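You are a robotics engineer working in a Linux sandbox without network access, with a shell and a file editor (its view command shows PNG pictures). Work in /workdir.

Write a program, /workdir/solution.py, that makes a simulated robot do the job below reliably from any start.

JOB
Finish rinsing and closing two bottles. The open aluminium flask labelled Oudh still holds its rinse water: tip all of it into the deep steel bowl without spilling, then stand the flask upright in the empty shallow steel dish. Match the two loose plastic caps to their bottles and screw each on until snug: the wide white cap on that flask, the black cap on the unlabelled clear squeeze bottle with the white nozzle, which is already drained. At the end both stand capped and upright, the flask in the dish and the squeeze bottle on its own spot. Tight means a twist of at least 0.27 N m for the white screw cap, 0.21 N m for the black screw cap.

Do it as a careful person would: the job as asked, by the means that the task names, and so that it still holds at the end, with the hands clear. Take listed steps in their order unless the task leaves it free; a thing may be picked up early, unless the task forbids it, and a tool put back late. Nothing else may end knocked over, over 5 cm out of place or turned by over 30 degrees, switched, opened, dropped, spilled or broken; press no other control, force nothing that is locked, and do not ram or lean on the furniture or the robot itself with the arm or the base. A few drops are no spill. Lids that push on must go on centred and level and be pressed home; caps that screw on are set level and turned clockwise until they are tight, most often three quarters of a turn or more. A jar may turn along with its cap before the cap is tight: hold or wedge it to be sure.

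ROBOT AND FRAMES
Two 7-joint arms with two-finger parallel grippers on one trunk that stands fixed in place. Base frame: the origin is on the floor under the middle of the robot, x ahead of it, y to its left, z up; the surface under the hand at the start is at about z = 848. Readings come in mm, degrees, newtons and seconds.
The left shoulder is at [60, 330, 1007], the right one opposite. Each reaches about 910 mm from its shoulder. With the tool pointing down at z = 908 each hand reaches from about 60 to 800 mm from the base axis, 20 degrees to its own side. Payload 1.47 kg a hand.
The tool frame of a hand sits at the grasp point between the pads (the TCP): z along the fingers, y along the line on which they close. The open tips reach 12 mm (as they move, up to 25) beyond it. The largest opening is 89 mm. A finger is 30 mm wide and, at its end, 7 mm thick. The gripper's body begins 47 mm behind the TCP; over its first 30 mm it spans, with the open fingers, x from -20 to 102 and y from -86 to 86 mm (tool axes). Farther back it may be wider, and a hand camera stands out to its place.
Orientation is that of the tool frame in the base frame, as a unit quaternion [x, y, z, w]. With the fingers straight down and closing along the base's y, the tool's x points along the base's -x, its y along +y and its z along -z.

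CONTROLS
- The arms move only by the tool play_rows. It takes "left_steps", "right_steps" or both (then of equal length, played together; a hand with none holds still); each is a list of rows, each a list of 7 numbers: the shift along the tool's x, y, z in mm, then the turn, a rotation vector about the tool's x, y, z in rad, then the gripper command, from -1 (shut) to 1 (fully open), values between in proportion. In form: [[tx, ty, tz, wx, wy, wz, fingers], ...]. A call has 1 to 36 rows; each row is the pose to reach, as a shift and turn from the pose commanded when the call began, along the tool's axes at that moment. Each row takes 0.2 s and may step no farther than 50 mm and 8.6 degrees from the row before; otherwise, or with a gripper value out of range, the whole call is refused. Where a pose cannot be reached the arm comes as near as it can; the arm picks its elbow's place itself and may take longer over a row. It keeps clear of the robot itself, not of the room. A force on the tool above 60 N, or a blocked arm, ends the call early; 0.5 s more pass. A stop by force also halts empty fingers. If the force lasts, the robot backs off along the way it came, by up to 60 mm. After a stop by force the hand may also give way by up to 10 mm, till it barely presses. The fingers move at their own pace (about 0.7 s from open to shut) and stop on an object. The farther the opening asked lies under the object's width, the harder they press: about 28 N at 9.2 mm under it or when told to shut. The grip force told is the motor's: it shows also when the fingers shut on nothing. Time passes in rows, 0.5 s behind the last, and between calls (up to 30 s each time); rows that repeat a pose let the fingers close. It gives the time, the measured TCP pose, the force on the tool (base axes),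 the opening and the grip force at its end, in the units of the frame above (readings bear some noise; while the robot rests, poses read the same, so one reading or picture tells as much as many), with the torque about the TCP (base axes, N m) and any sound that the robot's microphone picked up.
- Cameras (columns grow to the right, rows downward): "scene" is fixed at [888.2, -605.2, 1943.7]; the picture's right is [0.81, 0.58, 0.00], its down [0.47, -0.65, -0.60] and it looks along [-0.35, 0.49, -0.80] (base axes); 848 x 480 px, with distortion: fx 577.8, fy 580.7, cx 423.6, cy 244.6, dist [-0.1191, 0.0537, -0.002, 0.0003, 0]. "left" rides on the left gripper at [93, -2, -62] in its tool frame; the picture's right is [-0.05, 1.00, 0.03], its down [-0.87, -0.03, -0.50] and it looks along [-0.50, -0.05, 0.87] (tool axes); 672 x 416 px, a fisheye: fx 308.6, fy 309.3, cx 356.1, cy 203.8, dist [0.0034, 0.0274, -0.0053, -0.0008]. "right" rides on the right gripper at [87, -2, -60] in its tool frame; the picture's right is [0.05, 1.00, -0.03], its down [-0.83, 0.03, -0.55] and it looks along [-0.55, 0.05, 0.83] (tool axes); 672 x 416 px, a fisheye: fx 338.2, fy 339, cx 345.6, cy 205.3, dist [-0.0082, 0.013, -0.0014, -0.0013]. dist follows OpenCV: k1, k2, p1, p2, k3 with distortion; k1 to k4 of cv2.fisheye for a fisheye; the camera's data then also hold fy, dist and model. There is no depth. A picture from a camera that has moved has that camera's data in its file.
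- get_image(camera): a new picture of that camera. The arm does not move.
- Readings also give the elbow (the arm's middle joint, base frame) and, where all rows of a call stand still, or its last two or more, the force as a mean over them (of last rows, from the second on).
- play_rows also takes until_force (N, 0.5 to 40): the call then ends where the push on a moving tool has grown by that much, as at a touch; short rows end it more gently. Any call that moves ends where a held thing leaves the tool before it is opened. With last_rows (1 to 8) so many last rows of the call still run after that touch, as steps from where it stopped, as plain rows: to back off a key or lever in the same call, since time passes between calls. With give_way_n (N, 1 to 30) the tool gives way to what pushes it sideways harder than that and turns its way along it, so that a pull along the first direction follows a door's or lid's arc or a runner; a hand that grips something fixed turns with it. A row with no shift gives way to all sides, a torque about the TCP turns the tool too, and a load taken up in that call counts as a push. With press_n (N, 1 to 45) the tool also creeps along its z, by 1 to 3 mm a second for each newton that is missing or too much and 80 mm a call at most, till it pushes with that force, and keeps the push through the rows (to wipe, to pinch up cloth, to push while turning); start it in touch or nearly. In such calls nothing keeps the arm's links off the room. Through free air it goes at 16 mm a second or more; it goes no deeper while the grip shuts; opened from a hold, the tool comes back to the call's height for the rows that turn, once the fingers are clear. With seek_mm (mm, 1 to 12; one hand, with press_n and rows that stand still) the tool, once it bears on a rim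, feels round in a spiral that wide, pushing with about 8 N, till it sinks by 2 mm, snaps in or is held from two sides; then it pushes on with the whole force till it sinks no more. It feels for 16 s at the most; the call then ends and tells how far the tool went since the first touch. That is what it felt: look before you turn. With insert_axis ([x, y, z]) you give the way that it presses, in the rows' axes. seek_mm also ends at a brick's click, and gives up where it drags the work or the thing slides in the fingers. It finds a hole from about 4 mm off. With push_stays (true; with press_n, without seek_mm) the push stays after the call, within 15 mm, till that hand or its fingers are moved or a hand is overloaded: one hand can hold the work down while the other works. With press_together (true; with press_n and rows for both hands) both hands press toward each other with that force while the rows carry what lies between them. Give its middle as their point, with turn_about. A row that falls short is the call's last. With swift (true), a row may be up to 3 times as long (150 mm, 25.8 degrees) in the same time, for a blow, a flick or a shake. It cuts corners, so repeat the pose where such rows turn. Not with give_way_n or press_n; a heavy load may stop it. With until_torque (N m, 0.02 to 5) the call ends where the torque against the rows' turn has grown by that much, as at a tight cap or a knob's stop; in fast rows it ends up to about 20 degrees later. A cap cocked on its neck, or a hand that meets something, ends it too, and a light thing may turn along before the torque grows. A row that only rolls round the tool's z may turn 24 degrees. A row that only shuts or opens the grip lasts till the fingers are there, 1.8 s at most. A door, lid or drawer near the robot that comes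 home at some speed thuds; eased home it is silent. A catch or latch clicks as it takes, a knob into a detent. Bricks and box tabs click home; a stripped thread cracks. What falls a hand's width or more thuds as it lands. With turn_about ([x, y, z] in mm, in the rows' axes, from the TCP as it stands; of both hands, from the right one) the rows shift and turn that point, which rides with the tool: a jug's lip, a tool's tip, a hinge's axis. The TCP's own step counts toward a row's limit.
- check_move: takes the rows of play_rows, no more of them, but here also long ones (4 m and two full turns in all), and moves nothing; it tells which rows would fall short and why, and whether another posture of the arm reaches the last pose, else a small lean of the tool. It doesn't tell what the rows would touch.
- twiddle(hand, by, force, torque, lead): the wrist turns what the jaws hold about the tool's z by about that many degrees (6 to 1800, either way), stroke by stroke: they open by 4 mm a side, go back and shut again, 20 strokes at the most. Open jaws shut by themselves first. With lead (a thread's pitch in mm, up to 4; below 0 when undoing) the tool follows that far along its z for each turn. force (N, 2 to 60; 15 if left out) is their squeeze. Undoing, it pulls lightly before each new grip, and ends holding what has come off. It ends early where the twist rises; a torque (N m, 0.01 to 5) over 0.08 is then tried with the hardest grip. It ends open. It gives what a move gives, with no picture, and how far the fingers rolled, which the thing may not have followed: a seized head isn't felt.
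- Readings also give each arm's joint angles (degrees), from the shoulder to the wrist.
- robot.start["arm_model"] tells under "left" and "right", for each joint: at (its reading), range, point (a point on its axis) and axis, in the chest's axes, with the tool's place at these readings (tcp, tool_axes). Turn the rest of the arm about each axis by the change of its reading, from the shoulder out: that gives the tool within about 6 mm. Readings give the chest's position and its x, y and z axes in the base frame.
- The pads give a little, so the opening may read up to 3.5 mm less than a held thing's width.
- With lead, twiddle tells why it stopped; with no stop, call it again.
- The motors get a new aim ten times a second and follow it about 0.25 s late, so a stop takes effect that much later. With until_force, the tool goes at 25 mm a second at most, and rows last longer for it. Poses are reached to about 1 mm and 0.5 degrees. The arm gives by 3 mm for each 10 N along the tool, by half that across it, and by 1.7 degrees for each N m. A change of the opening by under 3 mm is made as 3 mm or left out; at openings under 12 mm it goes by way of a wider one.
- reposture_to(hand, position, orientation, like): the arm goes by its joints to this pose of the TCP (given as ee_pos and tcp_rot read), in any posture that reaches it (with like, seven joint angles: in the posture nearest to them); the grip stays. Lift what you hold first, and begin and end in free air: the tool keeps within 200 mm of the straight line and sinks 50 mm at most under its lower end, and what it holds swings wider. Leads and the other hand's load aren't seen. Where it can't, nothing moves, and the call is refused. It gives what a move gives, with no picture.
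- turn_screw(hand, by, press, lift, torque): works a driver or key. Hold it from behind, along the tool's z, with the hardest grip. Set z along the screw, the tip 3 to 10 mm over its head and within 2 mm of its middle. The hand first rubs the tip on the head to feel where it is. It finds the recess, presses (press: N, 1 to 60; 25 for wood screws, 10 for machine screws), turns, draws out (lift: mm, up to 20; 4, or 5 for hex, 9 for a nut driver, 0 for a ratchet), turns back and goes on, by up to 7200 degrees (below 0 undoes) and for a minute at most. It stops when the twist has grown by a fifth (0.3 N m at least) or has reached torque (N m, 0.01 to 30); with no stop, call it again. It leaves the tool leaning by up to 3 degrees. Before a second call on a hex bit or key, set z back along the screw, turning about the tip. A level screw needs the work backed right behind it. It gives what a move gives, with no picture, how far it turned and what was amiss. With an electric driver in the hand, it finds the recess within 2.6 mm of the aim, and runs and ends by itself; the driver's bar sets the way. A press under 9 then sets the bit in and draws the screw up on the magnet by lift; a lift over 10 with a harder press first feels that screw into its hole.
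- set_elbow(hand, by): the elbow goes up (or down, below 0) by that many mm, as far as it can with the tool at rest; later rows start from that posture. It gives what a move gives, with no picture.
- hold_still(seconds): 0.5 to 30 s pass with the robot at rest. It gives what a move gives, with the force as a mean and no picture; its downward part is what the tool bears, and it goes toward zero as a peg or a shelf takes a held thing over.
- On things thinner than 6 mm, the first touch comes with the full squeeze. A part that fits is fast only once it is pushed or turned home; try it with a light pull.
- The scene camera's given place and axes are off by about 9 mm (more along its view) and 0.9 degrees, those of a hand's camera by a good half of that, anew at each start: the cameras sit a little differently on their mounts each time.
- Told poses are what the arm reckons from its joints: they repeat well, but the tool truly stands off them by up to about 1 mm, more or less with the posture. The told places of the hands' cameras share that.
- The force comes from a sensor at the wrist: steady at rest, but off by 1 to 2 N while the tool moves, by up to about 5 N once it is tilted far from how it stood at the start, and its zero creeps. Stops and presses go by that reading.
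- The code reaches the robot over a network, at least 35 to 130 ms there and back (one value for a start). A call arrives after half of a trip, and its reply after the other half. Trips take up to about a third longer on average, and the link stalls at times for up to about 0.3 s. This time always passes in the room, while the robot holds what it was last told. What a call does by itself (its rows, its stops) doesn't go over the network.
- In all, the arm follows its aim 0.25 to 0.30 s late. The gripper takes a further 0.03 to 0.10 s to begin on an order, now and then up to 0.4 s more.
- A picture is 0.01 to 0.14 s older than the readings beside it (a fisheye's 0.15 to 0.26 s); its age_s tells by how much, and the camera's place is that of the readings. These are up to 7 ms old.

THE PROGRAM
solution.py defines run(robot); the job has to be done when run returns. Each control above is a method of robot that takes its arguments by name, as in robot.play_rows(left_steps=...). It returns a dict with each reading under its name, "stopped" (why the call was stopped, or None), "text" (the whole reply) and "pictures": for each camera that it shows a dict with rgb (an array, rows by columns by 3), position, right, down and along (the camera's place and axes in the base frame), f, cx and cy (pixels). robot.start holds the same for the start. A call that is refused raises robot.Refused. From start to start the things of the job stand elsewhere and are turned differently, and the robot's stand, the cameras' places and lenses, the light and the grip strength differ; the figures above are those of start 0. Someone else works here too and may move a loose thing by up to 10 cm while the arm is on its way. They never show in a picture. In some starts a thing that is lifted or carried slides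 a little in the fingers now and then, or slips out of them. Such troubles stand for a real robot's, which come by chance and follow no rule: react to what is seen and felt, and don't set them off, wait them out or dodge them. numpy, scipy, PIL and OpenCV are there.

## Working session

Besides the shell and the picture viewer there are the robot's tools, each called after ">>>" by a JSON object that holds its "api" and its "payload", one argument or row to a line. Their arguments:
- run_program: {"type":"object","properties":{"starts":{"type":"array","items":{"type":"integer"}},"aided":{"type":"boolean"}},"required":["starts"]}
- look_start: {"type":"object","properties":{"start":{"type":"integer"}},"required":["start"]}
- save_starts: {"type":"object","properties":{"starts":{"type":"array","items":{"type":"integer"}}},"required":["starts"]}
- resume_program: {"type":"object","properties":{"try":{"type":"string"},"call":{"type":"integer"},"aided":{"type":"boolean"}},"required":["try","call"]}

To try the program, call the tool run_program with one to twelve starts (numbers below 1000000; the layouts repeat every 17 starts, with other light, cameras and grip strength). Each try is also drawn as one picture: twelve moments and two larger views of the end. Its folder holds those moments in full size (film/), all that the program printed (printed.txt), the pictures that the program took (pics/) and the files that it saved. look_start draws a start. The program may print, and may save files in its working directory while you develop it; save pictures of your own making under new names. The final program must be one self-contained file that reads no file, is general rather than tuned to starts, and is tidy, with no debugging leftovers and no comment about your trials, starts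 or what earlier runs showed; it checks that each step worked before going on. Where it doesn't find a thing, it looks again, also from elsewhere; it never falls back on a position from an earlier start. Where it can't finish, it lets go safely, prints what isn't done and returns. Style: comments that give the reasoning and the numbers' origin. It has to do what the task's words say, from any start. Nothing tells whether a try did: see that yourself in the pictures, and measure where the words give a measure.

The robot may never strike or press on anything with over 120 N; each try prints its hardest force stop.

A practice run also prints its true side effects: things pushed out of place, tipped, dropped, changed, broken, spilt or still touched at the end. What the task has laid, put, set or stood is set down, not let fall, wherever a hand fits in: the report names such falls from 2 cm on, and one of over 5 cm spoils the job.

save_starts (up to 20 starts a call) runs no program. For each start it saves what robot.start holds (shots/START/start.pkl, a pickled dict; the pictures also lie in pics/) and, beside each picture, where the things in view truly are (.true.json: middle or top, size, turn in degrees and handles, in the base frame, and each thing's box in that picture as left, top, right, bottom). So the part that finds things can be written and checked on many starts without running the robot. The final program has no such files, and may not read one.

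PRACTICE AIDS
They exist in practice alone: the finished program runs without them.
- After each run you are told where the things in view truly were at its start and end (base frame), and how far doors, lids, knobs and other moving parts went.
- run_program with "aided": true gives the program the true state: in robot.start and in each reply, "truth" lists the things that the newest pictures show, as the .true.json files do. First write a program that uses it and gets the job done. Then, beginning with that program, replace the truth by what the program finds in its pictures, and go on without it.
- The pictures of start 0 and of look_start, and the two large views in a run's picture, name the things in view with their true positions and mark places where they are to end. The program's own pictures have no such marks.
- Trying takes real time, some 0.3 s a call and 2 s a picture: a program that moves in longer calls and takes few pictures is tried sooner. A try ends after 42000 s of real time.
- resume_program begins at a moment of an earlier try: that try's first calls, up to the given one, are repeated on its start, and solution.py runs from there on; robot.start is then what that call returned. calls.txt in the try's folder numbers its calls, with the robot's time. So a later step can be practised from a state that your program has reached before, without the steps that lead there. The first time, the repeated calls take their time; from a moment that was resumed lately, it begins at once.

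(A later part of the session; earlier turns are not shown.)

```bash
cd /workdir && cat src/p5_arm.py src/p6_plan.py
```

```text
def hand_balls(gap):
    """Balls (x, y, z, radius; tool axes) that fill out a hand, its camera and its wrist; the pads' come first."""
    face, tip = gap / 2, fingertip(gap)
    pads = [(x, face + 4, tip - z, 7.5) for x in (-8, 8) for z in (7, 22, 37)]
    links = [(0, face + 14, tip - 48, 14), (0, min(face + 36, 72), tip - 68, 16), (0, min(face + 30, 68), -72, 17)]
    body = [(0, 12, -68, 22), (0, 36, -68, 22), (0, 22, -100, 35), (0, 18, -135, 39), (-36, 10, -90, 18), (-36, 10, -110, 18)]
    paired = [(x, side * y, z, r) for x, y, z, r in pads + links + body for side in (-1, 1)]
    camera = [(93, 0, -77, 24), (72, 0, -100, 14), (52, 0, -116, 14)]
    return np.array(paired + camera + [(0, 0, -z, 45) for z in (170, 215, 260)], float)


PAD_BALLS = 12


class Arm:
    """Kinematics of one arm from the model that the robot tells; it works on many postures (radians) at once."""

    def __init__(self, start, hand):
        model = start["arm_model"][hand]
        origin, chest = np.array(start["chest position"]), np.array(start["chest axes"])
        self.zero = np.radians(model["at"])
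        self.limits = np.radians(model["range"]).T
        self.points = np.array(model["point"]) @ chest + origin
        self.hinges = np.array(model["axis"]) @ chest
        self.hinges /= np.linalg.norm(self.hinges, axis=1, keepdims=True)
        self.skew = np.array([np.cross(np.eye(3), hinge) for hinge in self.hinges])
        self.tcp = np.array(model["tcp"]) @ chest + origin
        self.axes = Rotation.from_matrix((np.array(model["tool_axes"]) @ chest).T).as_matrix()
        self.shoulder = self.points[1]
        self.length = sum(np.linalg.norm(self.points[3] - self.points[j]) for j in (1, 5))

    def forward(self, joints):
        """TCP, tool axes, and a point and the direction of each joint's axis."""
        rotation, shift = np.tile(np.eye(3), (len(joints), 1, 1)), np.zeros((len(joints), 3))
        points, hinges = [], []
        for j, change in enumerate((joints - self.zero).T[..., None, None]):
            points.append(rotation @ self.points[j] + shift)
            hinges.append(rotation @ self.hinges[j])
            skew = self.skew[j]
            rotation = rotation @ (np.eye(3) + np.sin(change) * skew + (1 - np.cos(change)) * (skew @ skew))
            shift = points[-1] - rotation @ self.points[j]
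        return rotation @ self.tcp + shift, rotation @ self.axes, np.stack(points, 1), np.stack(hinges, 1)

    def solve(self, joints, poses, rounds, upright=0):
        """Postures for these poses by damped least squares, and which of them get there.

        With upright, the spare freedom is used to keep the elbow over the arm (third joint at zero).
        """
        wanted = tool_axes(poses)
        for count in range(rounds + 1):
            tcp, axes, points, hinges = self.forward(joints)
            rest = Rotation.from_matrix(wanted @ axes.transpose(0, 2, 1)).as_rotvec()
            # 300 mm, about the length of hand and wrist, weigh as much as one radian.
            error = np.hstack([(poses[:, :3] - tcp) / 300, rest, -upright * joints[:, 2:3]])
            if count == rounds:
                return joints, np.linalg.norm(error[:, :6], axis=1) < 1 / 300
            slopes = np.dstack([np.cross(hinges, tcp[:, None] - points) / 300, hinges, np.zeros((len(joints), 7))])
            slopes[:, 2, 6] = upright
            step = (slopes @ np.linalg.solve(slopes.transpose(0, 2, 1) @ slopes + 1e-3 * np.eye(7), error[..., None]))[..., 0]
            joints = np.clip(joints + step / np.maximum(1, np.abs(step).max(1, keepdims=True) / 0.5), *self.limits)

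    def postures(self, poses):
        """All postures with the elbow up that reach these poses, and the number of the pose for each."""
        wrists = np.radians(list(itertools.product((-120, 0, 120), (-50, 70), (-110, 110))))
        numbers = np.repeat(np.arange(len(poses)), len(wrists))
        seeds = np.hstack([np.tile(np.radians([25, 10, 0, 110]), (len(numbers), 1)), np.tile(wrists, (len(poses), 1))])
        joints, reached = self.solve(seeds, poses[numbers], 22, upright=0.3)
        joints, numbers = joints[reached], numbers[reached]
        distinct = np.unique(np.c_[numbers, np.rint(joints[:, 4:] / 0.8)], axis=0, return_index=True)[1]
        return joints[distinct], numbers[distinct]

    def balls(self, joints, tool_balls):
        """Middles and radii of the tool's balls and of the arm's, the shoulder's end last."""
        tcp, axes, points, hinges = self.forward(joints)
        elbow, wrist = points[:, 3], points[:, 5]
        back = hinges[:, 4] * np.sign(((elbow - wrist) * hinges[:, 4]).sum(1, keepdims=True))
        arm = [wrist + back * along for along in (0, 80, 160, 240, 320)] + [elbow, (elbow + self.shoulder) / 2]
        middles = np.hstack([tcp[:, None] + tool_balls[:, :3] @ axes.transpose(0, 2, 1), np.stack(arm, 1)])
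        return middles, np.r_[tool_balls[:, 3], 60, 55, 55, 55, 55, 70, 70]

    def strain(self, joints):
        """Cost of being near a joint's end, the arm's full stretch or the wrist's singular posture, and of an elbow swung out."""
        margin = np.degrees(np.minimum(joints - self.limits[0], self.limits[1] - joints).min(1))
        slack = self.length - np.linalg.norm(self.forward(joints)[2][:, 5] - self.shoulder, axis=1)
        elbow, wrist = np.degrees(np.abs(joints[:, [2, 5]])).T
        return 2 * np.exp(-margin / 5) + 3 * np.exp(-slack / 8) + 2 * np.exp(-wrist / 9) + (elbow / 60) ** 2


@dataclass(frozen=True)
class Kind:
    """A thing's measures in mm, taken from its pictures and from the opening that the fingers read on it."""

    tiers: tuple  # radius and top of the upright cylinders that enclose it
    width: float = 0  # the opening on it
    grip: tuple = ()  # the height at which the tool's z meets its axis, and how far beyond the TCP that is
    balls: tuple = ()  # height and radius of the balls that stand for it when it is carried
    seat: float = 0  # of a bottle: the height of its cap's rim where the thread begins
    tight: float = 0  # of a cap: the twist asked, N m


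KINDS = {
    "flask": Kind(((29, 90), (18, 131)), 55.7, (54, 7), ((22, 30), (50, 29), (75, 29), (112, 18)), seat=114),
    "bottle": Kind(((23, 76), (13, 108)), 43.9, (51, 7), ((17, 24), (55, 24), (95, 14)), seat=84),
    "white cap": Kind(((17, 16),), 33.1, (8, 19), ((10, 15),), tight=0.27),
    "black cap": Kind(((13, 26),), 26.1, (9, 19), ((12, 14),), tight=0.21),
    "bowl": Kind(((58, 65),)),
    "dish": Kind(((50, 17),)),
}
CAP_OF = {"flask": "white cap", "bottle": "black cap"}
LIP_HEIGHT, LIP_RADIUS = 123, 13
DISH_FLOOR = 4
STROKE = 80
SIDE_PITCHES = (58, 67, 76, 85)


def opening_for(name):
    """Bottles are met with open fingers; round a cap 12 mm a side will do, which keeps the knuckles in."""
    return OPEN if name in CAP_OF else KINDS[name].width + 24


def close_view(grip, name):
    """The pose near a grip from which the camera shows the thing and its surroundings, the hand still above them."""
    return shifted(grip, 125 * UP - 70 * heading(grip[AZIMUTH]) if name in CAP_OF else 70 * UP)


def between(first, last, count):
    return np.linspace(first, last, count + 1)[1:]


def outside(sideways, above):
    """Distance from an upright prism, given that from its wall and that from its top."""
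    return np.hypot(np.maximum(sideways, 0), np.maximum(above, 0)) + np.minimum(np.maximum(sideways, above), 0)


class Terrain:
    """Distances from the block and from the things that are no part of the job."""

    def __init__(self, room, feet):
        self.room = room
        # At this height a hand may sink by 50 mm and roll its camera under, and still passes over the squeeze bottle.
        self.travel_z = room.cloth_z + 250
        step, xy = room.grid.step, room.grid.xy
        self.from_block = step * (ndimage.distance_transform_edt(~room.block) - ndimage.distance_transform_edt(room.block))
        rises = room.rises.copy()
        for name, foot in feet.items():
            rises[apart(xy, foot) < KINDS[name].tiers[0][0] + 18] = 0
        self.from_clutter = step * ndimage.distance_transform_edt(rises == 0)
        self.from_edge = step * ndimage.distance_transform_edt(np.pad(room.table | room.block, 1))[1:-1, 1:-1]
        self.voxel = 2 * step
        tops = ndimage.maximum_filter(np.where(rises > 0, room.ground + rises, 0), 2)[::2, ::2]
        filled = room.table_z + self.voxel * np.arange(60) < tops[..., None]
        filled[0, 0, 0] = True
        self.field = self.voxel * (ndimage.distance_transform_edt(~filled) - 0.5)

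    def clutter(self, points):
        index = np.rint((points - np.r_[self.room.grid.low, self.room.table_z]) / self.voxel).astype(int)
        return self.field[tuple(np.moveaxis(np.clip(index, 0, np.array(self.field.shape) - 1), -1, 0))]

    def ground(self, points):
        """Distance from the table and the block, whose cloth hangs out 15 mm beyond the outline of its top."""
        z = points[..., 2]
        return np.minimum(z - self.room.table_z, outside(self.room.cell(self.from_block, points) - 15, z - self.room.cloth_z))


@dataclass
class Way:
    """One way for a hand: where it ends, what it costs so far, and its legs as (name, poses, postures)."""

    hand: str
    pose: np.ndarray
    joints: np.ndarray
    cost: float = 0.0
    legs: tuple = ()
    offset: np.ndarray = None  # from the TCP to the foot of the gripped thing, in load axes

    def leg(self, name):
        return next(poses for key, poses, _ in self.legs if key == name)

    def postures(self, name):
        return next(joints for key, _, joints in self.legs if key == name)

    def holding_at(self, foot, azimuth):
        """The pose that has the gripped thing upright on this foot."""
        return pose_at(foot - turn("z", azimuth) @ self.offset, azimuth, self.pose[PITCH])


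def cheapest(ways, count):
    return sorted(ways, key=lambda way: way.cost)[:count]


@dataclass
class Planner:
    """Lays out a hand's moves leg by leg, trying many ways at once and keeping those with most room."""

    arms: dict
    terrain: Terrain
    feet: dict
    bodies: dict  # for each hand, the balls that the other hand has to keep clear of

    def moved(self, name, foot):
        return replace(self, feet={**self.feet, name: foot})

    def beside(self, hand, joints, gap):
        """The planner for the other hand while this one is in any of these postures."""
        middles, radii = self.arms[hand].balls(joints, hand_balls(gap))
        return replace(self, bodies={**self.bodies, hand: (middles.reshape(-1, 3), np.tile(radii, len(joints)))})

    def crowding(self, hand, middles, radii, skip):
        """Cost of what is near these balls (one set of them a row); infinite where they touch."""
        # The pads are meant to come close to the ground, so they count as 15 mm higher.
        raised = middles + 15 * UP * (np.arange(len(radii)) < PAD_BALLS)[:, None]
        room = (self.terrain.ground(raised) - radii).min(1) + 4
        for name, foot in self.feet.items():
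            if name not in skip:
                sideways, height = apart(middles, foot), middles[..., 2] - foot[2]
                for radius, top in KINDS[name].tiers:
                    room = np.minimum(room, (outside(sideways - radius, height - top) - radii).min(1))
        others, other_radii = self.bodies[OTHER[hand]]
        gaps = (cdist(middles.reshape(-1, 3), others) - other_radii).min(1).reshape(len(middles), -1) - radii
        # The hand stays 170 mm ahead of the base axis, clear of the arms' feet and the post between them.
        room = np.minimum.reduce([room, gaps.min(1), (middles[..., 0] - radii)[:, :len(hand_balls(0))].min(1) - 170])
        # The clutter's heights are estimates that err on the high side, so they only weigh and never forbid.
        clutter = (self.terrain.clutter(middles) - radii).min(1)
        return np.where(room > 2, 3 * np.exp(-np.maximum(room, 0) / 9), np.inf) + 3 * np.exp(-clutter / 12).clip(max=30)

    def extend(self, ways, leg, routes, gap, load=None, skip=()):
        """Continue each way by each of its routes (poses and their own cost); drop what is out of reach or blocked."""
        longer = []
        for hand, arm in self.arms.items():
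            options = [(way, *route) for way in ways if way.hand == hand for route in routes(way)]
            if not options:
                continue
            poses = np.array([route for _, route, _ in options])
            joints = np.repeat([[way.joints] for way, _, _ in options], poses.shape[1] + 1, axis=1)
            worst, alive = np.zeros(len(options)), np.arange(len(options))
            for step in range(poses.shape[1]):
                before, pose = joints[alive, step], poses[alive, step]
                after, reached = arm.solve(before, pose, 4)
                middles, radii = arm.balls(after, hand_balls(gap))
                if load:
                    heights, sizes = np.array(KINDS[load].balls).T
                    local = np.array([options[i][0].offset for i in alive])[:, None] + heights[:, None] * UP
                    middles = np.hstack([middles, pose[:, None, :3] + local @ load_axes(pose).transpose(0, 2, 1)])
                    radii = np.r_[radii, sizes]
                # A joint that has to swing far from one pose to the next is passing a singularity.
                swing = np.degrees(np.abs(after - before).max(1))
                cost = self.crowding(hand, middles, radii, (load, *skip)) + arm.strain(after) + (swing / 42) ** 4
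                joints[alive, step + 1], worst[alive] = after, np.maximum(worst[alive], cost)
                alive = alive[reached & np.isfinite(cost) & (swing < 50)]
                if not len(alive):
                    break
            for i in alive:
                way, route, cost = options[i]
                longer.append(replace(way, pose=route[-1], joints=joints[i, -1], cost=way.cost + cost + worst[i],
                                      legs=way.legs + ((leg, route, joints[i, 1:]),)))
        return cheapest(longer, len(longer))

    def openings(self, hands, poses):
        """Ways that begin at any of these poses, in any posture."""
        return [Way(hand, poses[number], joints) for hand in hands for joints, number in zip(*self.arms[hand].postures(poses))]

    def grips(self, hands, name, pitches):
        """Ways down to a thing, ending with the fingers round it."""
        height, depth = KINDS[name].grip
        poses = np.array([pose_at(self.feet[name] + height * UP, azimuth, pitch)
                          for azimuth in range(-180, 180, 12) for pitch in pitches])
        poses[:, :3] -= depth * tool_axes(poses)[..., 2]
        ways = []
        # The posture is chosen at the grip, where it matters most, and followed back up from there.
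        for way in self.extend(self.openings(hands, poses), "grip", lambda way: [([way.pose], 0)], opening_for(name), skip=[name]):
            ways.append(replace(way, offset=turn("z", -way.pose[AZIMUTH]) @ (self.feet[name] - way.pose[:3])))
        risen = self.leave(ways, name, "approach")
        return [replace(way, pose=way.leg("grip")[0], joints=way.postures("grip")[0]) for way in risen]

    def leave(self, ways, name, leg="leave", skip=()):
        """Take the open hand off a thing: to where its camera shows all of it, then to travel height."""
        def routes(way):
            close = close_view(way.pose, name)
            inward = heading(bearing(self.arms[way.hand].shoulder - close[:3]))
            # The arm reaches less far when it is high.
            for back in (0, 80, 160):
                high = shifted(close, back * inward + UP * max(self.terrain.travel_z - close[2], 0))
                yield np.vstack([between(way.pose, close, 4), between(close, high, 4)]), back / 1000

        best = {}
        for way in self.extend(ways, leg, routes, opening_for(name), skip=[name, *skip]):
            best.setdefault(tuple(map(id, way.legs[:-1])), way)
        return list(best.values())

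    def carry(self, ways, name, foot, clearance, count=30):
        """Lift a thing and take it upright to at least this far over a foot; lower and less turned is better."""
        width = KINDS[name].width

        def lifts(way):
            return [(between(way.pose, shifted(way.pose, UP * rise), 2), rise / 400) for rise in (35, 75, 120, 170, 230)]

        def crossings(way):
            for change in range(-120, 121, 15):
                poses = between(way.pose, way.holding_at(foot + clearance * UP, way.pose[AZIMUTH] + change), 8)
                # What height is still missing is gained in the first five eighths of the way.
                poses[:, 2] = way.pose[2] + max(poses[-1, 2] - way.pose[2], 0) * np.minimum(np.arange(1, 9) / 5, 1)
                yield poses, abs(change) / 500

        lifted = self.extend(cheapest(ways, count), "lift", lifts, width, skip=[name])
        return self.extend(lifted, "cross", crossings, width, load=name)

    def lower(self, ways, name, foot, skip=()):
        """Take a carried thing straight down onto a foot."""
        def routes(way):
            return [(between(way.pose, way.holding_at(foot, way.pose[AZIMUTH]), 3), 0)]
        return self.extend(ways, "lower", routes, KINDS[name].width, skip=[name, *skip])

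    def place(self, ways, name, foot, count=30):
        """Carry a thing to a foot, set it down and leave it."""
        return self.leave(self.lower(self.carry(ways, name, foot, 45, count), name, foot), name)

    def pour(self, ways):
        """Carry the flask over the bowl and tip it about its lip; the ways end upright again."""
        rim = self.feet["bowl"] + KINDS["bowl"].tiers[0][1] * UP
        # The lip is held 15 mm off the bowl's middle, on the side that is farthest from the block.
        sides = rim + 15 * heading(np.arange(0, 360, 15))
        aim = sides[np.argmax(self.terrain.ground(rim + 4 * (sides - rim)))]
        # The flask's shoulder slopes by 30 degrees, so the last water leaves at 120; 135 makes sure of it.
        tilts = np.arange(15, 136, 15.0)

        def routes(way):
            # Turning about the vertical while tipping lets the wrist stay clear of the block and of its own limits.
            for swing, drift, (height, rise) in itertools.product(range(-90, 91, 20), range(-90, 91, 30),
                                                                  ((28, 25), (50, 10), (75, 0))):
                # A steep hand has its camera near the flask's axis, in the stream's way if it tips sideways.
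                if 20 < abs(swing) <= way.pose[PITCH] + 15:
                    poses = np.tile(way.pose, (len(tilts), 1))
                    poses[:, TILT], poses[:, SWING] = tilts, swing
                    poses[:, AZIMUTH] += drift * (tilts / tilts[-1]) ** 1.5
                    # The lip comes down as the body swings clear of the rim, and rises again for the camera's sake.
                    level = height + (153 - height) * np.cos(np.radians(tilts)).clip(0) ** 1.4 + rise * (tilts / 30 - 3.5).clip(0)
                    # The stream arcs forward, so the lip stays 8 mm short.
                    lip = aim + level[:, None] * UP - 8 * heading(poses[:, AZIMUTH] - swing)
                    poses[:, :3] = lip - load_axes(poses) @ (way.offset + LIP_HEIGHT * UP + LIP_RADIUS * heading(-swing))
                    yield poses, (height - 28) / 50 + abs(drift) / 400

        over = one_each(self.carry(ways, "flask", aim, 28), 50)
        tipped = self.extend(over, "tip", routes, KINDS["flask"].width, load="flask")
        return one_each([replace(way, pose=way.leg("cross")[-1], joints=way.postures("cross")[-1]) for way in tipped], 12)

    def screw(self, ways, bottle):
        """Carry a cap onto its bottle and make one clockwise stroke, with room for the fingers to open."""
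        cap, seat = CAP_OF[bottle], self.feet[bottle] + KINDS[bottle].seat * UP
        seated = self.lower(one_each(self.carry(ways, cap, seat, 45, 4), 60), cap, seat, skip=[bottle])

        def routes(way):
            return [(between(way.pose, way.pose - STROKE * np.eye(7)[AZIMUTH], 5), 0)]
        return self.extend(seated, "stroke", routes, KINDS[cap].width + 10, skip=[bottle, cap])

    def lookouts(self, hands, targets):
        """Poses at travel height from which the camera has a free view of these points."""
        middle = targets.mean(0)
        poses = np.array([pose_at(middle, azimuth, pitch) for azimuth in range(-180, 180, 20) for pitch in (35, 50, 62, 72)])
        place, along = (tool_axes(poses) @ vector for vector in ((90, 0, -61), (-0.5, 0, 0.87)))
        distance = (middle[2] - self.terrain.travel_z - place[:, 2]) / along[:, 2]
        poses[:, :3] -= place + distance[:, None] * along

        def routes(way):
            camera = way.pose[:3] + tool_axes(way.pose) @ (90, 0, -61)
            sight = np.linspace(targets, camera, 25)[1:].reshape(-1, 3)
            others, radii = self.bodies[OTHER[way.hand]]
            hidden = (cdist(sight, others) < radii).any(1) | (self.terrain.ground(sight) < 0)
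            return [([way.pose], 4 * hidden.reshape(24, -1).any(0).mean() + abs(way.pose[PITCH] - 55) / 60)]
        return self.extend(self.openings(hands, poses), "look", routes, OPEN)

    def free_spots(self, name, count):
        """Feet with much room round them, on the table or the block, near the middle of both arms' reach."""
        terrain, room = self.terrain, self.terrain.room
        free = np.minimum.reduce([terrain.from_clutter, terrain.from_edge, np.abs(terrain.from_block - 30) - 20]
                                 + [apart(room.grid.xy, foot) - KINDS[other].tiers[0][0] for other, foot in self.feet.items()
                                    if other != name])
        cost = np.where(free > 60, 3 * np.exp(-free / 45) + apart(room.grid.xy, np.array([480, 0])) / 300, np.inf)
        spots = []
        while len(spots) < count and np.isfinite(cost.min()):
            spots.append(room.grid.at(room.ground)[np.unravel_index(cost.argmin(), cost.shape)])
            cost[apart(room.grid.xy, spots[-1]) < 70] = np.inf
        return spots

    def shift(self, name, foot):
        """Ways to pick a thing up and stand it on another foot. A cap that is far off is taken with the hand leaning."""
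        return self.place(self.grips(HANDS, name, SIDE_PITCHES if name in CAP_OF else (0, 12, 24, 36)), name, foot, 12)

    def closing_here(self, bottle):
        """Cost and ways for one hand to hold a bottle where it stands while the other fetches its cap and screws."""
        cap, pairs = CAP_OF[bottle], [(np.inf, None, None)]
        for hand in HANDS:
            if self.screw(self.grips([OTHER[hand]], cap, [0])[:2], bottle):
                for hold in self.grips([hand], bottle, [84])[:5]:
                    beside = self.beside(hand, hold.joints[None], KINDS[bottle].width)
                    for way in beside.screw(beside.grips([OTHER[hand]], cap, [0]), bottle)[:1]:
                        pairs.append((hold.cost + way.cost, hold, way))
        return min(pairs, key=lambda pair: pair[0])

    def arrangement(self, bottle):
        """What has to be moved where, if anything, so that a bottle can be closed with room to spare."""
        def choices(planner, name, count):
            yield 0, planner, {}
            for foot in planner.free_spots(name, count):
                for way in planner.shift(name, foot)[:1]:
                    # Each extra carry is a risk of its own; a bottle also has to be carried back.
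                    yield (way.cost + 1.5) * (2 if name == bottle else 1), planner.moved(name, foot), {name: foot}

        least, best = np.inf, None
        for bottle_cost, planner, bottle_move in choices(self, bottle, 5):
            for cap_cost, both, cap_move in choices(planner, CAP_OF[bottle], 2):
                # Closing itself costs about 1.5 even in the open, since the two hands work so close together.
                if bottle_cost + cap_cost + 1.5 >= least:
                    break
                cost = bottle_cost + cap_cost + both.closing_here(bottle)[0]
                if cost < least:
                    least, best = cost, {**bottle_move, **cap_move}
            if least < 4.5:
                break
        return best


def one_each(ways, count):
    """The cheapest ways, but only one for each attitude of the hand and its wrist."""
    kept = {}
    for way in cheapest(ways, len(ways)):
        kept.setdefault((way.hand, round(way.pose[AZIMUTH] / 15), way.pose[PITCH], *np.rint(way.joints[4:] / 1.5)), way)
    return list(kept.values())[:count]
```

```bash
cd /workdir && cat src/p7_rig.py src/p8_job.py dev/dbg.py
```

```text
class Trouble(Exception):
    """Something is not as planned: the hands are cleared, and the step is planned anew."""


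PARKED = {hand: pose_at((300, 400 * SIDE[hand], 1150), 0, 0) for hand in HANDS}

# Speeds as millimetres and degrees a row.
BRISK, CAREFUL, POURING, FEELING = (30, 7), (14, 4), (10, 2.2), (1.5, 1)


class Rig:
    """The robot's controls in terms of poses; every move is checked against the readings."""

    def __init__(self, robot):
        self.robot, self.state = robot, robot.start
        self.arms = {hand: Arm(robot.start, hand) for hand in HANDS}
        self.mounts = dict.fromkeys(HANDS, np.zeros(6))
        self.openings = dict.fromkeys(HANDS, OPEN)
        self.poses = dict.fromkeys(HANDS)
        self.held = dict.fromkeys(HANDS)

    def call(self, control, **arguments):
        try:
            reply = getattr(self.robot, control)(**arguments)
        except self.robot.Refused as refusal:
            raise Trouble(f"{control} was refused: {refusal}") from None
        if "left_ee_pos" in reply:
            self.state = reply
        return reply

    def reading(self, hand, name):
        return np.array(self.state[f"{hand}_{name}"], float)

    def joints(self, hand):
        return np.radians(self.reading(hand, "joint angles"))

    def tool(self, hand):
        axes = Rotation.from_quat(self.reading(hand, "tcp_rot")).as_matrix()
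        return self.reading(hand, "ee_pos"), axes, float(self.reading(hand, "finger_gap"))

    def body(self, hand):
        middles, radii = self.arms[hand].balls(self.joints(hand)[None], hand_balls(self.tool(hand)[2]))
        return middles[0], radii

    def view(self, hand, picture=None):
        if picture is None:
            # A picture is up to 0.26 s older than the readings, so the arm has to be at rest for that long.
            self.call("hold_still", seconds=0.5)
            picture = self.call("get_image", camera=hand)["pictures"][hand]
        return View(picture, hand, self.tool(hand), self.mounts[hand], self.body(OTHER[hand]))

    def steps(self, hand, rows):
        """The argument for these shifts and turns, with the fingers as they were last told."""
        return {f"{hand}_steps": [[*map(float, row), 2 * self.openings[hand] / OPEN - 1] for row in rows]}

    def rows_to(self, hand, poses):
        tcp, axes, _ = self.tool(hand)
        return np.hstack([(poses[:, :3] - tcp) @ axes, Rotation.from_matrix(axes.T @ tool_axes(poses)).as_rotvec()])

    def play(self, hand, rows, **options):
        """Play rows, make sure that the load is still there, and tell why they were stopped, if they were."""
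        stopped = self.call("play_rows", **self.steps(hand, rows), **options)["stopped"]
        self.poses[hand] = np.r_[self.reading(hand, "ee_pos"), self.poses[hand][3:]]
        name = self.held[hand]
        if name and abs(self.tool(hand)[2] - KINDS[name].width) > 3:
            self.held[hand] = None
            raise Trouble(f"the {hand} hand does not hold the {name}: its opening reads {self.tool(hand)[2]:.0f} mm")
        return stopped

    def fingers(self, hand, opening, holding=None):
        self.openings[hand], self.held[hand] = opening, holding
        self.play(hand, np.zeros((2, 6)))

    def can_reach(self, hand, poses):
        return "fall short" not in self.call("check_move", **self.steps(hand, self.rows_to(hand, poses)))["text"]

    def move(self, hand, poses, speed, **options):
        """Go through these poses, easing in and out. With a force to feel for, tell whether it was met."""
        poses = np.vstack([self.poses[hand], poses])
        fine = np.vstack([poses[0]] + [between(a, b, 10) for a, b in zip(poses, poses[1:])])
        attitudes = Rotation.from_matrix(tool_axes(fine))
        lengths = np.maximum(np.linalg.norm(np.diff(fine[:, :3], axis=0), axis=1) / speed[0],
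                             np.degrees((attitudes[1:] * attitudes[:-1].inv()).magnitude()) / speed[1])
        marks = np.r_[0, np.cumsum(lengths + 1e-6)]
        # A call takes 36 rows, and easing adds two.
        calls = math.ceil(marks[-1] / 34)
        count = math.ceil(marks[-1] / calls) + 2
        progress = np.cumsum(np.minimum.reduce([np.arange(1, count + 1), np.arange(count, 0, -1), np.full(count, 3)]))
        for number in range(calls):
            at = (number + progress / progress[-1]) * marks[-1] / calls
            part = np.stack([np.interp(at, marks, column) for column in fine.T], 1)
            try:
                stopped = self.play(hand, self.rows_to(hand, part), **options)
            finally:
                rests = np.linalg.norm(self.rows_to(hand, part) * (1, 1, 1, 100, 100, 100), axis=1)
                self.poses[hand][3:] = part[-1 if rests[-1] < 5 else rests.argmin(), 3:]
            if stopped and options:
                return True
            if stopped or rests[-1] > 5:
                raise Trouble(f"the {hand} hand did not arrive: {stopped or 'it fell short'}")
        return False

    def travel(self, hand, pose, joints=None):
        """Go by the joints from one pose at travel height to another."""
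        if joints is None:
            postures = self.arms[hand].postures(pose[None])[0]
            joints = postures[np.argmin(self.arms[hand].strain(postures) + np.abs(postures[:, 4]))]
        orientation = Rotation.from_matrix(tool_axes(pose)).as_quat()
        reply = self.call("reposture_to", hand=hand, position=pose[:3].tolist(), orientation=orientation.tolist(),
                          like=np.degrees(joints).tolist())
        if reply["stopped"] or np.linalg.norm(self.reading(hand, "ee_pos") - pose[:3]) > 5:
            raise Trouble(f"the {hand} arm did not arrive: {reply['stopped']}")
        self.poses[hand] = pose.copy()

    def park(self, hand):
        if np.linalg.norm(self.reading(hand, "ee_pos") - PARKED[hand][:3]) > 5:
            self.travel(hand, PARKED[hand])


# The left hand's first looks (x, y, z, azimuth, pitch); the right hand's are their mirror images.
SURVEY = ((430, 170, 1060, -90, 20), (380, 60, 1060, 0, 35), (520, 120, 1080, -20, 65), (730, 90, 1060, -25, 40),
          (600, 80, 1060, 60, 20), (640, 230, 1060, -80, 45), (720, 390, 1060, -10, 15), (470, 440, 1080, -25, 50))


class Job:
    def __init__(self, robot):
        self.rig = Rig(robot)
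        self.terrain = None
        self.feet = {}
        self.offsets = {}
        self.emptied = False
        self.capped = set()

    def planner(self):
        return Planner(self.rig.arms, self.terrain, dict(self.feet), {hand: self.rig.body(hand) for hand in HANDS})

    def here(self, hand):
        """The way that begins where the hand is."""
        return [Way(hand, self.rig.poses[hand], self.rig.joints(hand), offset=self.offsets.get(hand))]

    def survey(self):
        rig = self.rig
        views = [rig.view(hand, rig.robot.start["pictures"][hand]) for hand in HANDS]
        rig.park("right")
        for hand in HANDS:
            for x, y, z, azimuth, pitch in SURVEY:
                rig.travel(hand, pose_at((x, SIDE[hand] * y, z), SIDE[hand] * azimuth, pitch))
                views.append(rig.view(hand))
            rig.park(hand)
        rig.mounts, cloth_z, _ = calibrate(views)
        room = Room(views, cloth_z)
        cells = room.grid.at(room.ground)
        on_table = ndimage.binary_dilation(room.rises > 0, iterations=6) & ~room.block & (np.abs(cells[..., 1]) < 450)
        for name in KINDS:
            found = search(views, name, cells[room.block if name in ("bottle", "black cap") else on_table])
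            self.feet[name] = found[0][0]
        self.terrain = Terrain(room, self.feet)

    def look(self, name, view):
        """Bring a thing's place up to date from this view, and tell how far off it was."""
        foot, clearness = refine([view], self.edges(name), self.feet[name])
        if clearness < 0.4 or apart(foot, self.feet[name]) > 4:
            offsets = Grid(3, (-120, -120), (121, 121)).at(0).reshape(-1, 3)
            foot, clearness = search([view], name, self.feet[name] + offsets, edges=self.edges(name))[0]
        if clearness < 0.25:
            raise Trouble(f"the {name} is not to be seen near where it was")
        shift, self.feet[name] = foot - self.feet[name], foot
        return shift

    def edges(self, name):
        return EDGES[f"capped {name}" if name in self.capped else name]

    @staticmethod
    def best(ways, purpose):
        if not ways:
            raise Trouble(f"there is no free way to {purpose}")
        return ways[0]

    def take(self, way, name):
        """Go down to a thing, look at it once more, and grip it."""
        rig, hand = self.rig, way.hand
        grip, approach = way.leg("grip")[0], way.leg("approach")
        rig.travel(hand, approach[-1], way.postures("approach")[-1])
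        rig.fingers(hand, opening_for(name))
        rig.move(hand, close_view(grip, name), BRISK)
        self.look(name, rig.view(hand))
        target = way.holding_at(self.feet[name], grip[AZIMUTH])
        if apart(target, grip) > 10:
            raise Trouble(f"the {name} stands {apart(target, grip):.0f} mm from where it was")
        if name in CAP_OF:
            rig.move(hand, target, CAREFUL)
        else:
            # The fingertips feel for the ground, so that they get as much of the low cap as they can.
            rig.move(hand, shifted(target, 30 * UP), CAREFUL)
            rig.move(hand, shifted(target, 7 * UP), CAREFUL, until_force=3)
            if not rig.move(hand, shifted(target, -10 * UP), FEELING, until_force=2.5) or rig.poses[hand][2] > target[2] + 7:
                raise Trouble(f"the fingers did not come down beside the {name}")
            rig.move(hand, shifted(rig.poses[hand], 3 * UP), CAREFUL)
        rig.fingers(hand, 0, holding=name)
        offset = turn("z", -grip[AZIMUTH]) @ (self.feet[name] - rig.poses[hand][:3])
        # The jaws centre the thing between them.
        self.offsets[hand] = offset * (1, 0, 1)
        rig.view(hand)

    def carry(self, way):
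        self.rig.move(way.hand, way.leg("lift"), CAREFUL)
        self.rig.move(way.hand, way.leg("cross"), CAREFUL)

    def let_go(self, hand, name):
        """Open the hand, take it off the thing, and see that the thing stands."""
        rig = self.rig
        pose = rig.poses[hand]
        self.feet[name] = np.r_[(pose[:3] + load_axes(pose) @ self.offsets[hand])[:2], self.feet[name][2]]
        route = self.best(self.planner().leave(self.here(hand), name), f"leave the {name}").leg("leave")
        rig.fingers(hand, opening_for(name))
        rig.move(hand, close_view(pose, name), CAREFUL)
        view = rig.view(hand)
        rig.move(hand, route[-1], BRISK)
        self.look(name, view)

    def set_down(self, hand, name, foot):
        """Lower the held thing until it is felt to stand, and let go."""
        rig = self.rig
        target = self.here(hand)[0].holding_at(foot, rig.poses[hand][AZIMUTH])
        rig.move(hand, shifted(target, 20 * UP), CAREFUL)
        if not rig.move(hand, shifted(target, -12 * UP), FEELING, until_force=3):
            raise Trouble(f"the {name} found nothing to stand on")
        self.feet[name] = foot
        self.let_go(hand, name)

    def shift(self, name, foot):
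        way = self.best(self.planner().shift(name, foot), f"move the {name}")
        self.take(way, name)
        self.carry(self.best(self.planner().place(self.here(way.hand), name, foot), f"carry the {name}"))
        self.set_down(way.hand, name, foot)
        self.rig.park(way.hand)

    def in_dish(self):
        return self.feet["dish"] + DISH_FLOOR * UP

    def post_lookout(self, way, names):
        """Have the idle hand watch these things from where it is out of the other's way."""
        postures = np.vstack([joints[::-3] for _, _, joints in way.legs])
        planner = self.planner().beside(way.hand, postures, OPEN)
        rims = [self.feet[name] + KINDS[name].tiers[0][0] * heading(np.arange(0, 360, 45)) + KINDS[name].tiers[0][1] * UP
                for name in names]
        lookout = self.best(planner.lookouts([OTHER[way.hand]], np.vstack(rims)), "watch")
        self.rig.travel(lookout.hand, lookout.pose, lookout.joints)

    def empty_flask(self):
        rig, planner = self.rig, self.planner()
        ways = planner.place(planner.pour(planner.grips(HANDS, "flask", SIDE_PITCHES)), "flask", self.in_dish())
        way = self.best(ways, "empty the flask")
        hand = way.hand
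        self.post_lookout(way, ["bowl", "dish"])
        self.take(way, "flask")
        self.look("bowl", rig.view(OTHER[hand]))
        for _ in range(3):
            planner = self.planner()
            way = self.best(planner.place(planner.pour(self.here(hand)), "flask", self.in_dish()), "pour")
            self.carry(way)
            if np.linalg.norm(self.look("bowl", rig.view(OTHER[hand]))) < 6:
                break
        upright, tip = rig.poses[hand].copy(), way.leg("tip")
        if not rig.can_reach(hand, tip):
            raise Trouble("the arm cannot tip the flask that way")
        rig.move(hand, tip[:4], CAREFUL)
        rig.move(hand, tip[4:], POURING)
        rig.call("hold_still", seconds=4)
        rig.view(OTHER[hand])
        rig.view(hand)
        rig.move(hand, np.vstack([tip[::-1], upright]), CAREFUL)
        self.emptied = True
        for _ in range(3):
            self.carry(self.best(self.planner().place(self.here(hand), "flask", self.in_dish()), "the dish"))
            if np.linalg.norm(self.look("dish", rig.view(OTHER[hand]))) < 6:
                break
        self.set_down(hand, "flask", self.in_dish())
        for hand in HANDS:
            rig.park(hand)

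    def seat_cap(self, hand, bottle):
        """Set the held cap on the neck and feel it down to where the thread begins."""
        rig = self.rig
        target = self.here(hand)[0].holding_at(self.feet[bottle] + KINDS[bottle].seat * UP, rig.poses[hand][AZIMUTH])
        rig.move(hand, shifted(target, 28 * UP), CAREFUL)
        rig.view(hand)
        rig.view(OTHER[hand])
        rig.move(hand, shifted(target, -6 * UP), FEELING, until_force=3)
        for _ in range(4):
            # A cap that rests on the lip or the nozzle's shoulder is 8 mm or more too high.
            if rig.poses[hand][2] < target[2] + 4:
                return
            rig.play(hand, np.zeros((2, 6)), press_n=8, seek_mm=4)
        raise Trouble(f"the cap does not go onto the {bottle}")

    def twist(self, hand):
        return float(self.rig.call("hold_still", seconds=0.5)[f"{hand}_ft_torque"][2])

    def turn_cap(self, hand, angles, **options):
        return self.rig.play(hand, np.outer(np.radians(angles), np.eye(6)[5]), **options)

    def regrip(self, hand, cap, first):
        """Open, turn back to the stroke's first azimuth and grip again. Tells the torque that the free hand reads."""
        rig = self.rig
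        rig.fingers(hand, KINDS[cap].width + 10)
        back = (bearing(rig.tool(hand)[1][:, 0]) - first + 180) % 360 - 180
        self.turn_cap(hand, between(0, back, 6))
        zero = self.twist(hand)
        rig.fingers(hand, 0, holding=cap)
        return zero

    def tighten(self, hand, cap):
        rig = self.rig
        first = rig.poses[hand][AZIMUTH]
        for _ in range(10):
            stopped = self.turn_cap(hand, between(0, STROKE, 16), press_n=4, until_torque=0.2)
            zero = self.regrip(hand, cap, first)
            if stopped:
                break
        for _ in range(50):
            self.turn_cap(hand, [1.5, 1.5])
            if self.twist(hand) - zero > 1.6 * KINDS[cap].tight:
                return
        raise Trouble(f"the {cap} does not get tight")

    def close(self, bottle):
        rig, cap = self.rig, CAP_OF[bottle]
        home = self.feet[bottle]
        moves = self.planner().arrangement(bottle)
        if moves is None:
            raise Trouble(f"there is no place where both hands can close the {bottle}")
        for name, foot in moves.items():
            self.shift(name, foot)
        _, hold, fetch = self.planner().closing_here(bottle)
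        self.take(hold, bottle)
        pose = rig.poses[hold.hand]
        self.feet[bottle] = pose[:3] + load_axes(pose) @ self.offsets[hold.hand]
        hand = fetch.hand
        self.take(fetch, cap)
        self.carry(self.best(self.planner().screw(self.here(hand), bottle), f"carry the {cap}"))
        self.seat_cap(hand, bottle)
        self.tighten(hand, cap)
        self.capped.add(bottle)
        del self.feet[cap]
        rig.fingers(hand, KINDS[cap].width + 10)
        rig.move(hand, self.best(self.planner().leave(self.here(hand), cap, skip=[bottle]), "leave the cap").leg("leave"), BRISK)
        rig.park(hand)
        rig.fingers(hand, OPEN)
        rig.view(hold.hand)
        self.let_go(hold.hand, bottle)
        rig.park(hold.hand)
        if bottle in moves:
            self.shift(bottle, home)


def run(robot):
    job = Job(robot)
    job.survey()
    job.empty_flask()
    job.close("flask")
    job.close("bottle")


# ---- development only ----
import pickle, traceback, time as _time
np.set_printoptions(precision=1, suppress=True, linewidth=220)
_log = open("log.txt", "w"); _views = []
def L(*a): print(*a, file=_log, flush=True)
_call = Rig.call
def _c(self, control, **k):
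    try: r = _call(self, control, **k)
    except Trouble as e: L("   REFUSED", control, e); raise
    self.n = getattr(self, "n", 0) + 1
    h = k.get("hand") or k.get("camera") or ("left" if "left_steps" in k else "right" if "right_steps" in k else getattr(self, "lasthand", "left")); self.lasthand = h
    if control == "check_move": L("   ", self.n, "check", r["text"][:200]); return r
    if control == "get_image":
        for t in r.get("truth", []):
            if t["name"] in ("aluminium flask", "white screw cap", "black screw cap", "plain plastic bottle", "steel wash bowl", "steel drip dish"):
                key = (t["centre"], t.get("tilt"), t.get("yaw")); seen = self.__dict__.setdefault("seen", {})
                if key not in seen.setdefault(t["name"], []): seen[t["name"]].append(key); L("        TRUE", t["name"], t["centre"], "foot", t.get("foot_top_z"), "yaw", t.get("yaw"), "tilt", t.get("tilt"))
        self.truth = r.get("truth"); return r
    if h in HANDS and "left_ee_pos" in r:
        R = Rotation.from_quat(r[h + "_tcp_rot"]).as_matrix()
        extra = {a: b for a, b in r.items() if not a.startswith(("left", "right", "chest", "text", "time", "stopped", "pictures", "truth"))}
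        L("   ", self.n, "t%.0f" % r["time"], control[:6], h[0], np.array(r[h + "_ee_pos"]), "yaw %.1f" % (bearing(R[:, 1]) + 90), "F", r[h + "_wrist_force"], "T", r[h + "_ft_torque"], "g", r[h + "_finger_gap"], "q", np.round(r[h + "_joint angles"]).astype(int).tolist(),
          {a: b for a, b in k.items() if not a.endswith("steps") and a not in ("position", "orientation", "like", "hand", "seconds")} or "", (r["stopped"] or "")[:110], extra or "")
    return r
Rig.call = _c
_vi = View.__init__
def _v(self, picture, hand, tool, mount, screens):
    _vi(self, picture, hand, tool, mount, screens)
    p = dict(picture); p["rgb"] = cv2.imencode(".png", np.asarray(p["rgb"], np.uint8))[1]
    self.number = len(_views); _views.append((p, hand, tool, mount, screens, getattr(_job[0].rig, "truth", None))); L("      view", self.number, hand)
View.__init__ = _v
def _wrap(cls, name):
    f = getattr(cls, name)
    def g(self, *a, **k):
        def s(x):
            if isinstance(x, Way): return f"Way({x.hand} {x.cost:.1f} " + " | ".join(f"{n} {np.round(p[-1]).astype(int).tolist()} q{np.round(np.degrees(j[-1])).astype(int).tolist()}" for n, p, j in x.legs) + ")"
            if isinstance(x, View): return f"view{x.number}"
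            return str(x)
        L(name, *map(s, a)); r = f(self, *a, **k)
        if r is not None: L("  ->", name, s(r))
        return r
    setattr(cls, name, g)
for _n, _f in list(vars(Job).items()):
    if callable(_f) and not isinstance(_f, staticmethod) and _n not in ("__init__", "planner", "here", "edges", "in_dish", "twist", "turn_cap"): _wrap(Job, _n)
_wrap(Planner, "arrangement")
_refine = refine
def refine(views, edges, foot, *a, **k):
    r = _refine(views, edges, foot, *a, **k)
    if len(views) < 4 or r[1] > 0.4: L("        refine", [n for n, e in EDGES.items() if e is edges], foot, "->", r[0], "%.2f" % r[1])
    return r
_job = []; _ji = Job.__init__
def _j(self, robot): _job.append(self); _ji(self, robot)
Job.__init__ = _j
_run = run
def run(robot):
    t = _time.process_time()
    try: _run(robot)
    except Exception: e = traceback.format_exc(); L(e); print(e[-500:])
    finally:
        j = _job[0]; room = None
        if j.terrain: room = {k: v for k, v in j.terrain.room.__dict__.items() if k != "grid"}
        pickle.dump(dict(views=_views, mounts=j.rig.mounts, room=room, feet=j.feet, start={k: v for k, v in robot.start.items() if k != "pictures"}), open("dump.pkl", "wb"))
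        print("robot %.0f s, cpu %.0f s" % (j.rig.state["time"], _time.process_time() - t))
```

>>> {"api": "run_program", "payload": {
  "starts": [3,1],
  "aided": true
}}

```text
start 3: the program ran to its end; ended at 601 s after 295 calls; force stops 0; side effects: none; picture: runs/015_start3/film.png
truly, at the start (base frame, mm): aluminium flask middle [534.0, -194.0, 784.0], turned -94.0 degrees; steel wash bowl middle [618.0, -90.0, 756.0], turned -107.0 degrees; steel drip dish middle [425.0, -167.0, 732.0], turned -94.0 degrees; plain plastic bottle middle [858.0, 4.0, 899.0], turned -94.0 degrees
truly, at the end (base frame, mm): aluminium flask middle [425.0, -164.0, 788.0], turned -64.0 degrees; steel wash bowl middle [618.0, -90.0, 756.0], turned -107.0 degrees; steel drip dish middle [425.0, -167.0, 732.0], turned -94.0 degrees; plain plastic bottle middle [858.0, 3.0, 899.0], turned -79.0 degrees; white screw cap middle [425.0, -164.0, 845.0], turned 41.0 degrees
truly, parts that move: syringe plunger slides from 0 (shut) to 58 (open) mm: -0 at the start, -0 to -0 on the way, -0 at the end; atomiser button slides from 0 (shut) to 6 (open) mm: -0 at the start, -0 to -0 on the way, -0 at the end; oil pump slides from 0 (shut) to 13 (open) mm: -0 at the start, -0 to -0 on the way, -0 at the end
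robot 601 s, cpu 71 s

start 1: the program ran to its end; ended at 518 s after 271 calls; force stops 0; side effects: none; picture: runs/015_start1/film.png
truly, at the start (base frame, mm): aluminium flask middle [740.0, 70.0, 769.0], turned 97.0 degrees; steel wash bowl middle [705.0, -69.0, 741.0], turned -71.0 degrees; steel drip dish middle [852.0, 63.0, 717.0], turned 97.0 degrees; plain plastic bottle middle [459.0, -185.0, 884.0], turned 97.0 degrees; white nozzle middle [459.0, -185.0, 930.0], turned 97.0 degrees; roll-on bottle middle [386.0, -3.0, 871.0], turned 97.0 degrees; roller plug middle [423.0, -99.0, 844.0], turned -37.0 degrees; black screw cap middle [534.0, -227.0, 851.0], turned 97.0 degrees; oil pump middle [331.0, 408.0, 897.0], slid to -0.0 (shut 0.0, open 13.0); glass stirring rod middle [382.0, 271.0, 767.0], turned 131.0 degrees; atomiser button middle [523.0, 314.0, 806.0], slid to -0.0 (shut 0.0, open 6.0); steel tumbler middle [392.0, 260.0, 743.0], turned 131.0 degrees
truly, at the end (base frame, mm): aluminium flask middle [852.0, 64.0, 773.0], turned 125.0 degrees; steel wash bowl middle [705.0, -69.0, 741.0], turned -71.0 degrees; steel drip dish middle [852.0, 63.0, 717.0], turned 97.0 degrees; plain plastic bottle middle [458.0, -186.0, 884.0], turned 96.0 degrees; oil pump middle [331.0, 408.0, 897.0], slid to -0.0 (shut 0.0, open 13.0); black screw cap middle [458.0, -186.0, 931.0], turned 6.0 degrees; pump bottle middle [317.0, 407.0, 790.0], turned 97.0 degrees; glass stirring rod middle [382.0, 271.0, 767.0], turned 131.0 degrees; atomiser button middle [523.0, 314.0, 806.0], slid to -0.0 (shut 0.0, open 6.0); gift case lid middle [316.0, 559.0, 744.0], turned to -0.0 degrees (shut 0.0, open 105.0); steel tumbler middle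 [392.0, 260.0, 743.0], turned 131.0 degrees; roller plug middle [423.0, -99.0, 844.0], turned -37.0 degrees
truly, parts that move: oil pump slides from 0 (shut) to 13 (open) mm: -0 at the start, -0 to -0 on the way, -0 at the end; atomiser button slides from 0 (shut) to 6 (open) mm: -0 at the start, -0 to -0 on the way, -0 at the end; kitchen scale tare button slides from 0 (shut) to 2 (open) mm: -0 at the start, -0 to -0 on the way, -0 at the end; gift case lid turns from 0 (shut) to 105 (open) degrees: -0 at the start, -0 to -0 on the way, -0 at the end; syringe plunger slides from 0 (shut) to 58 (open) mm: -0 at the start, -0 to -0 on the way, -0 at the end
robot 518 s, cpu 56 s
```

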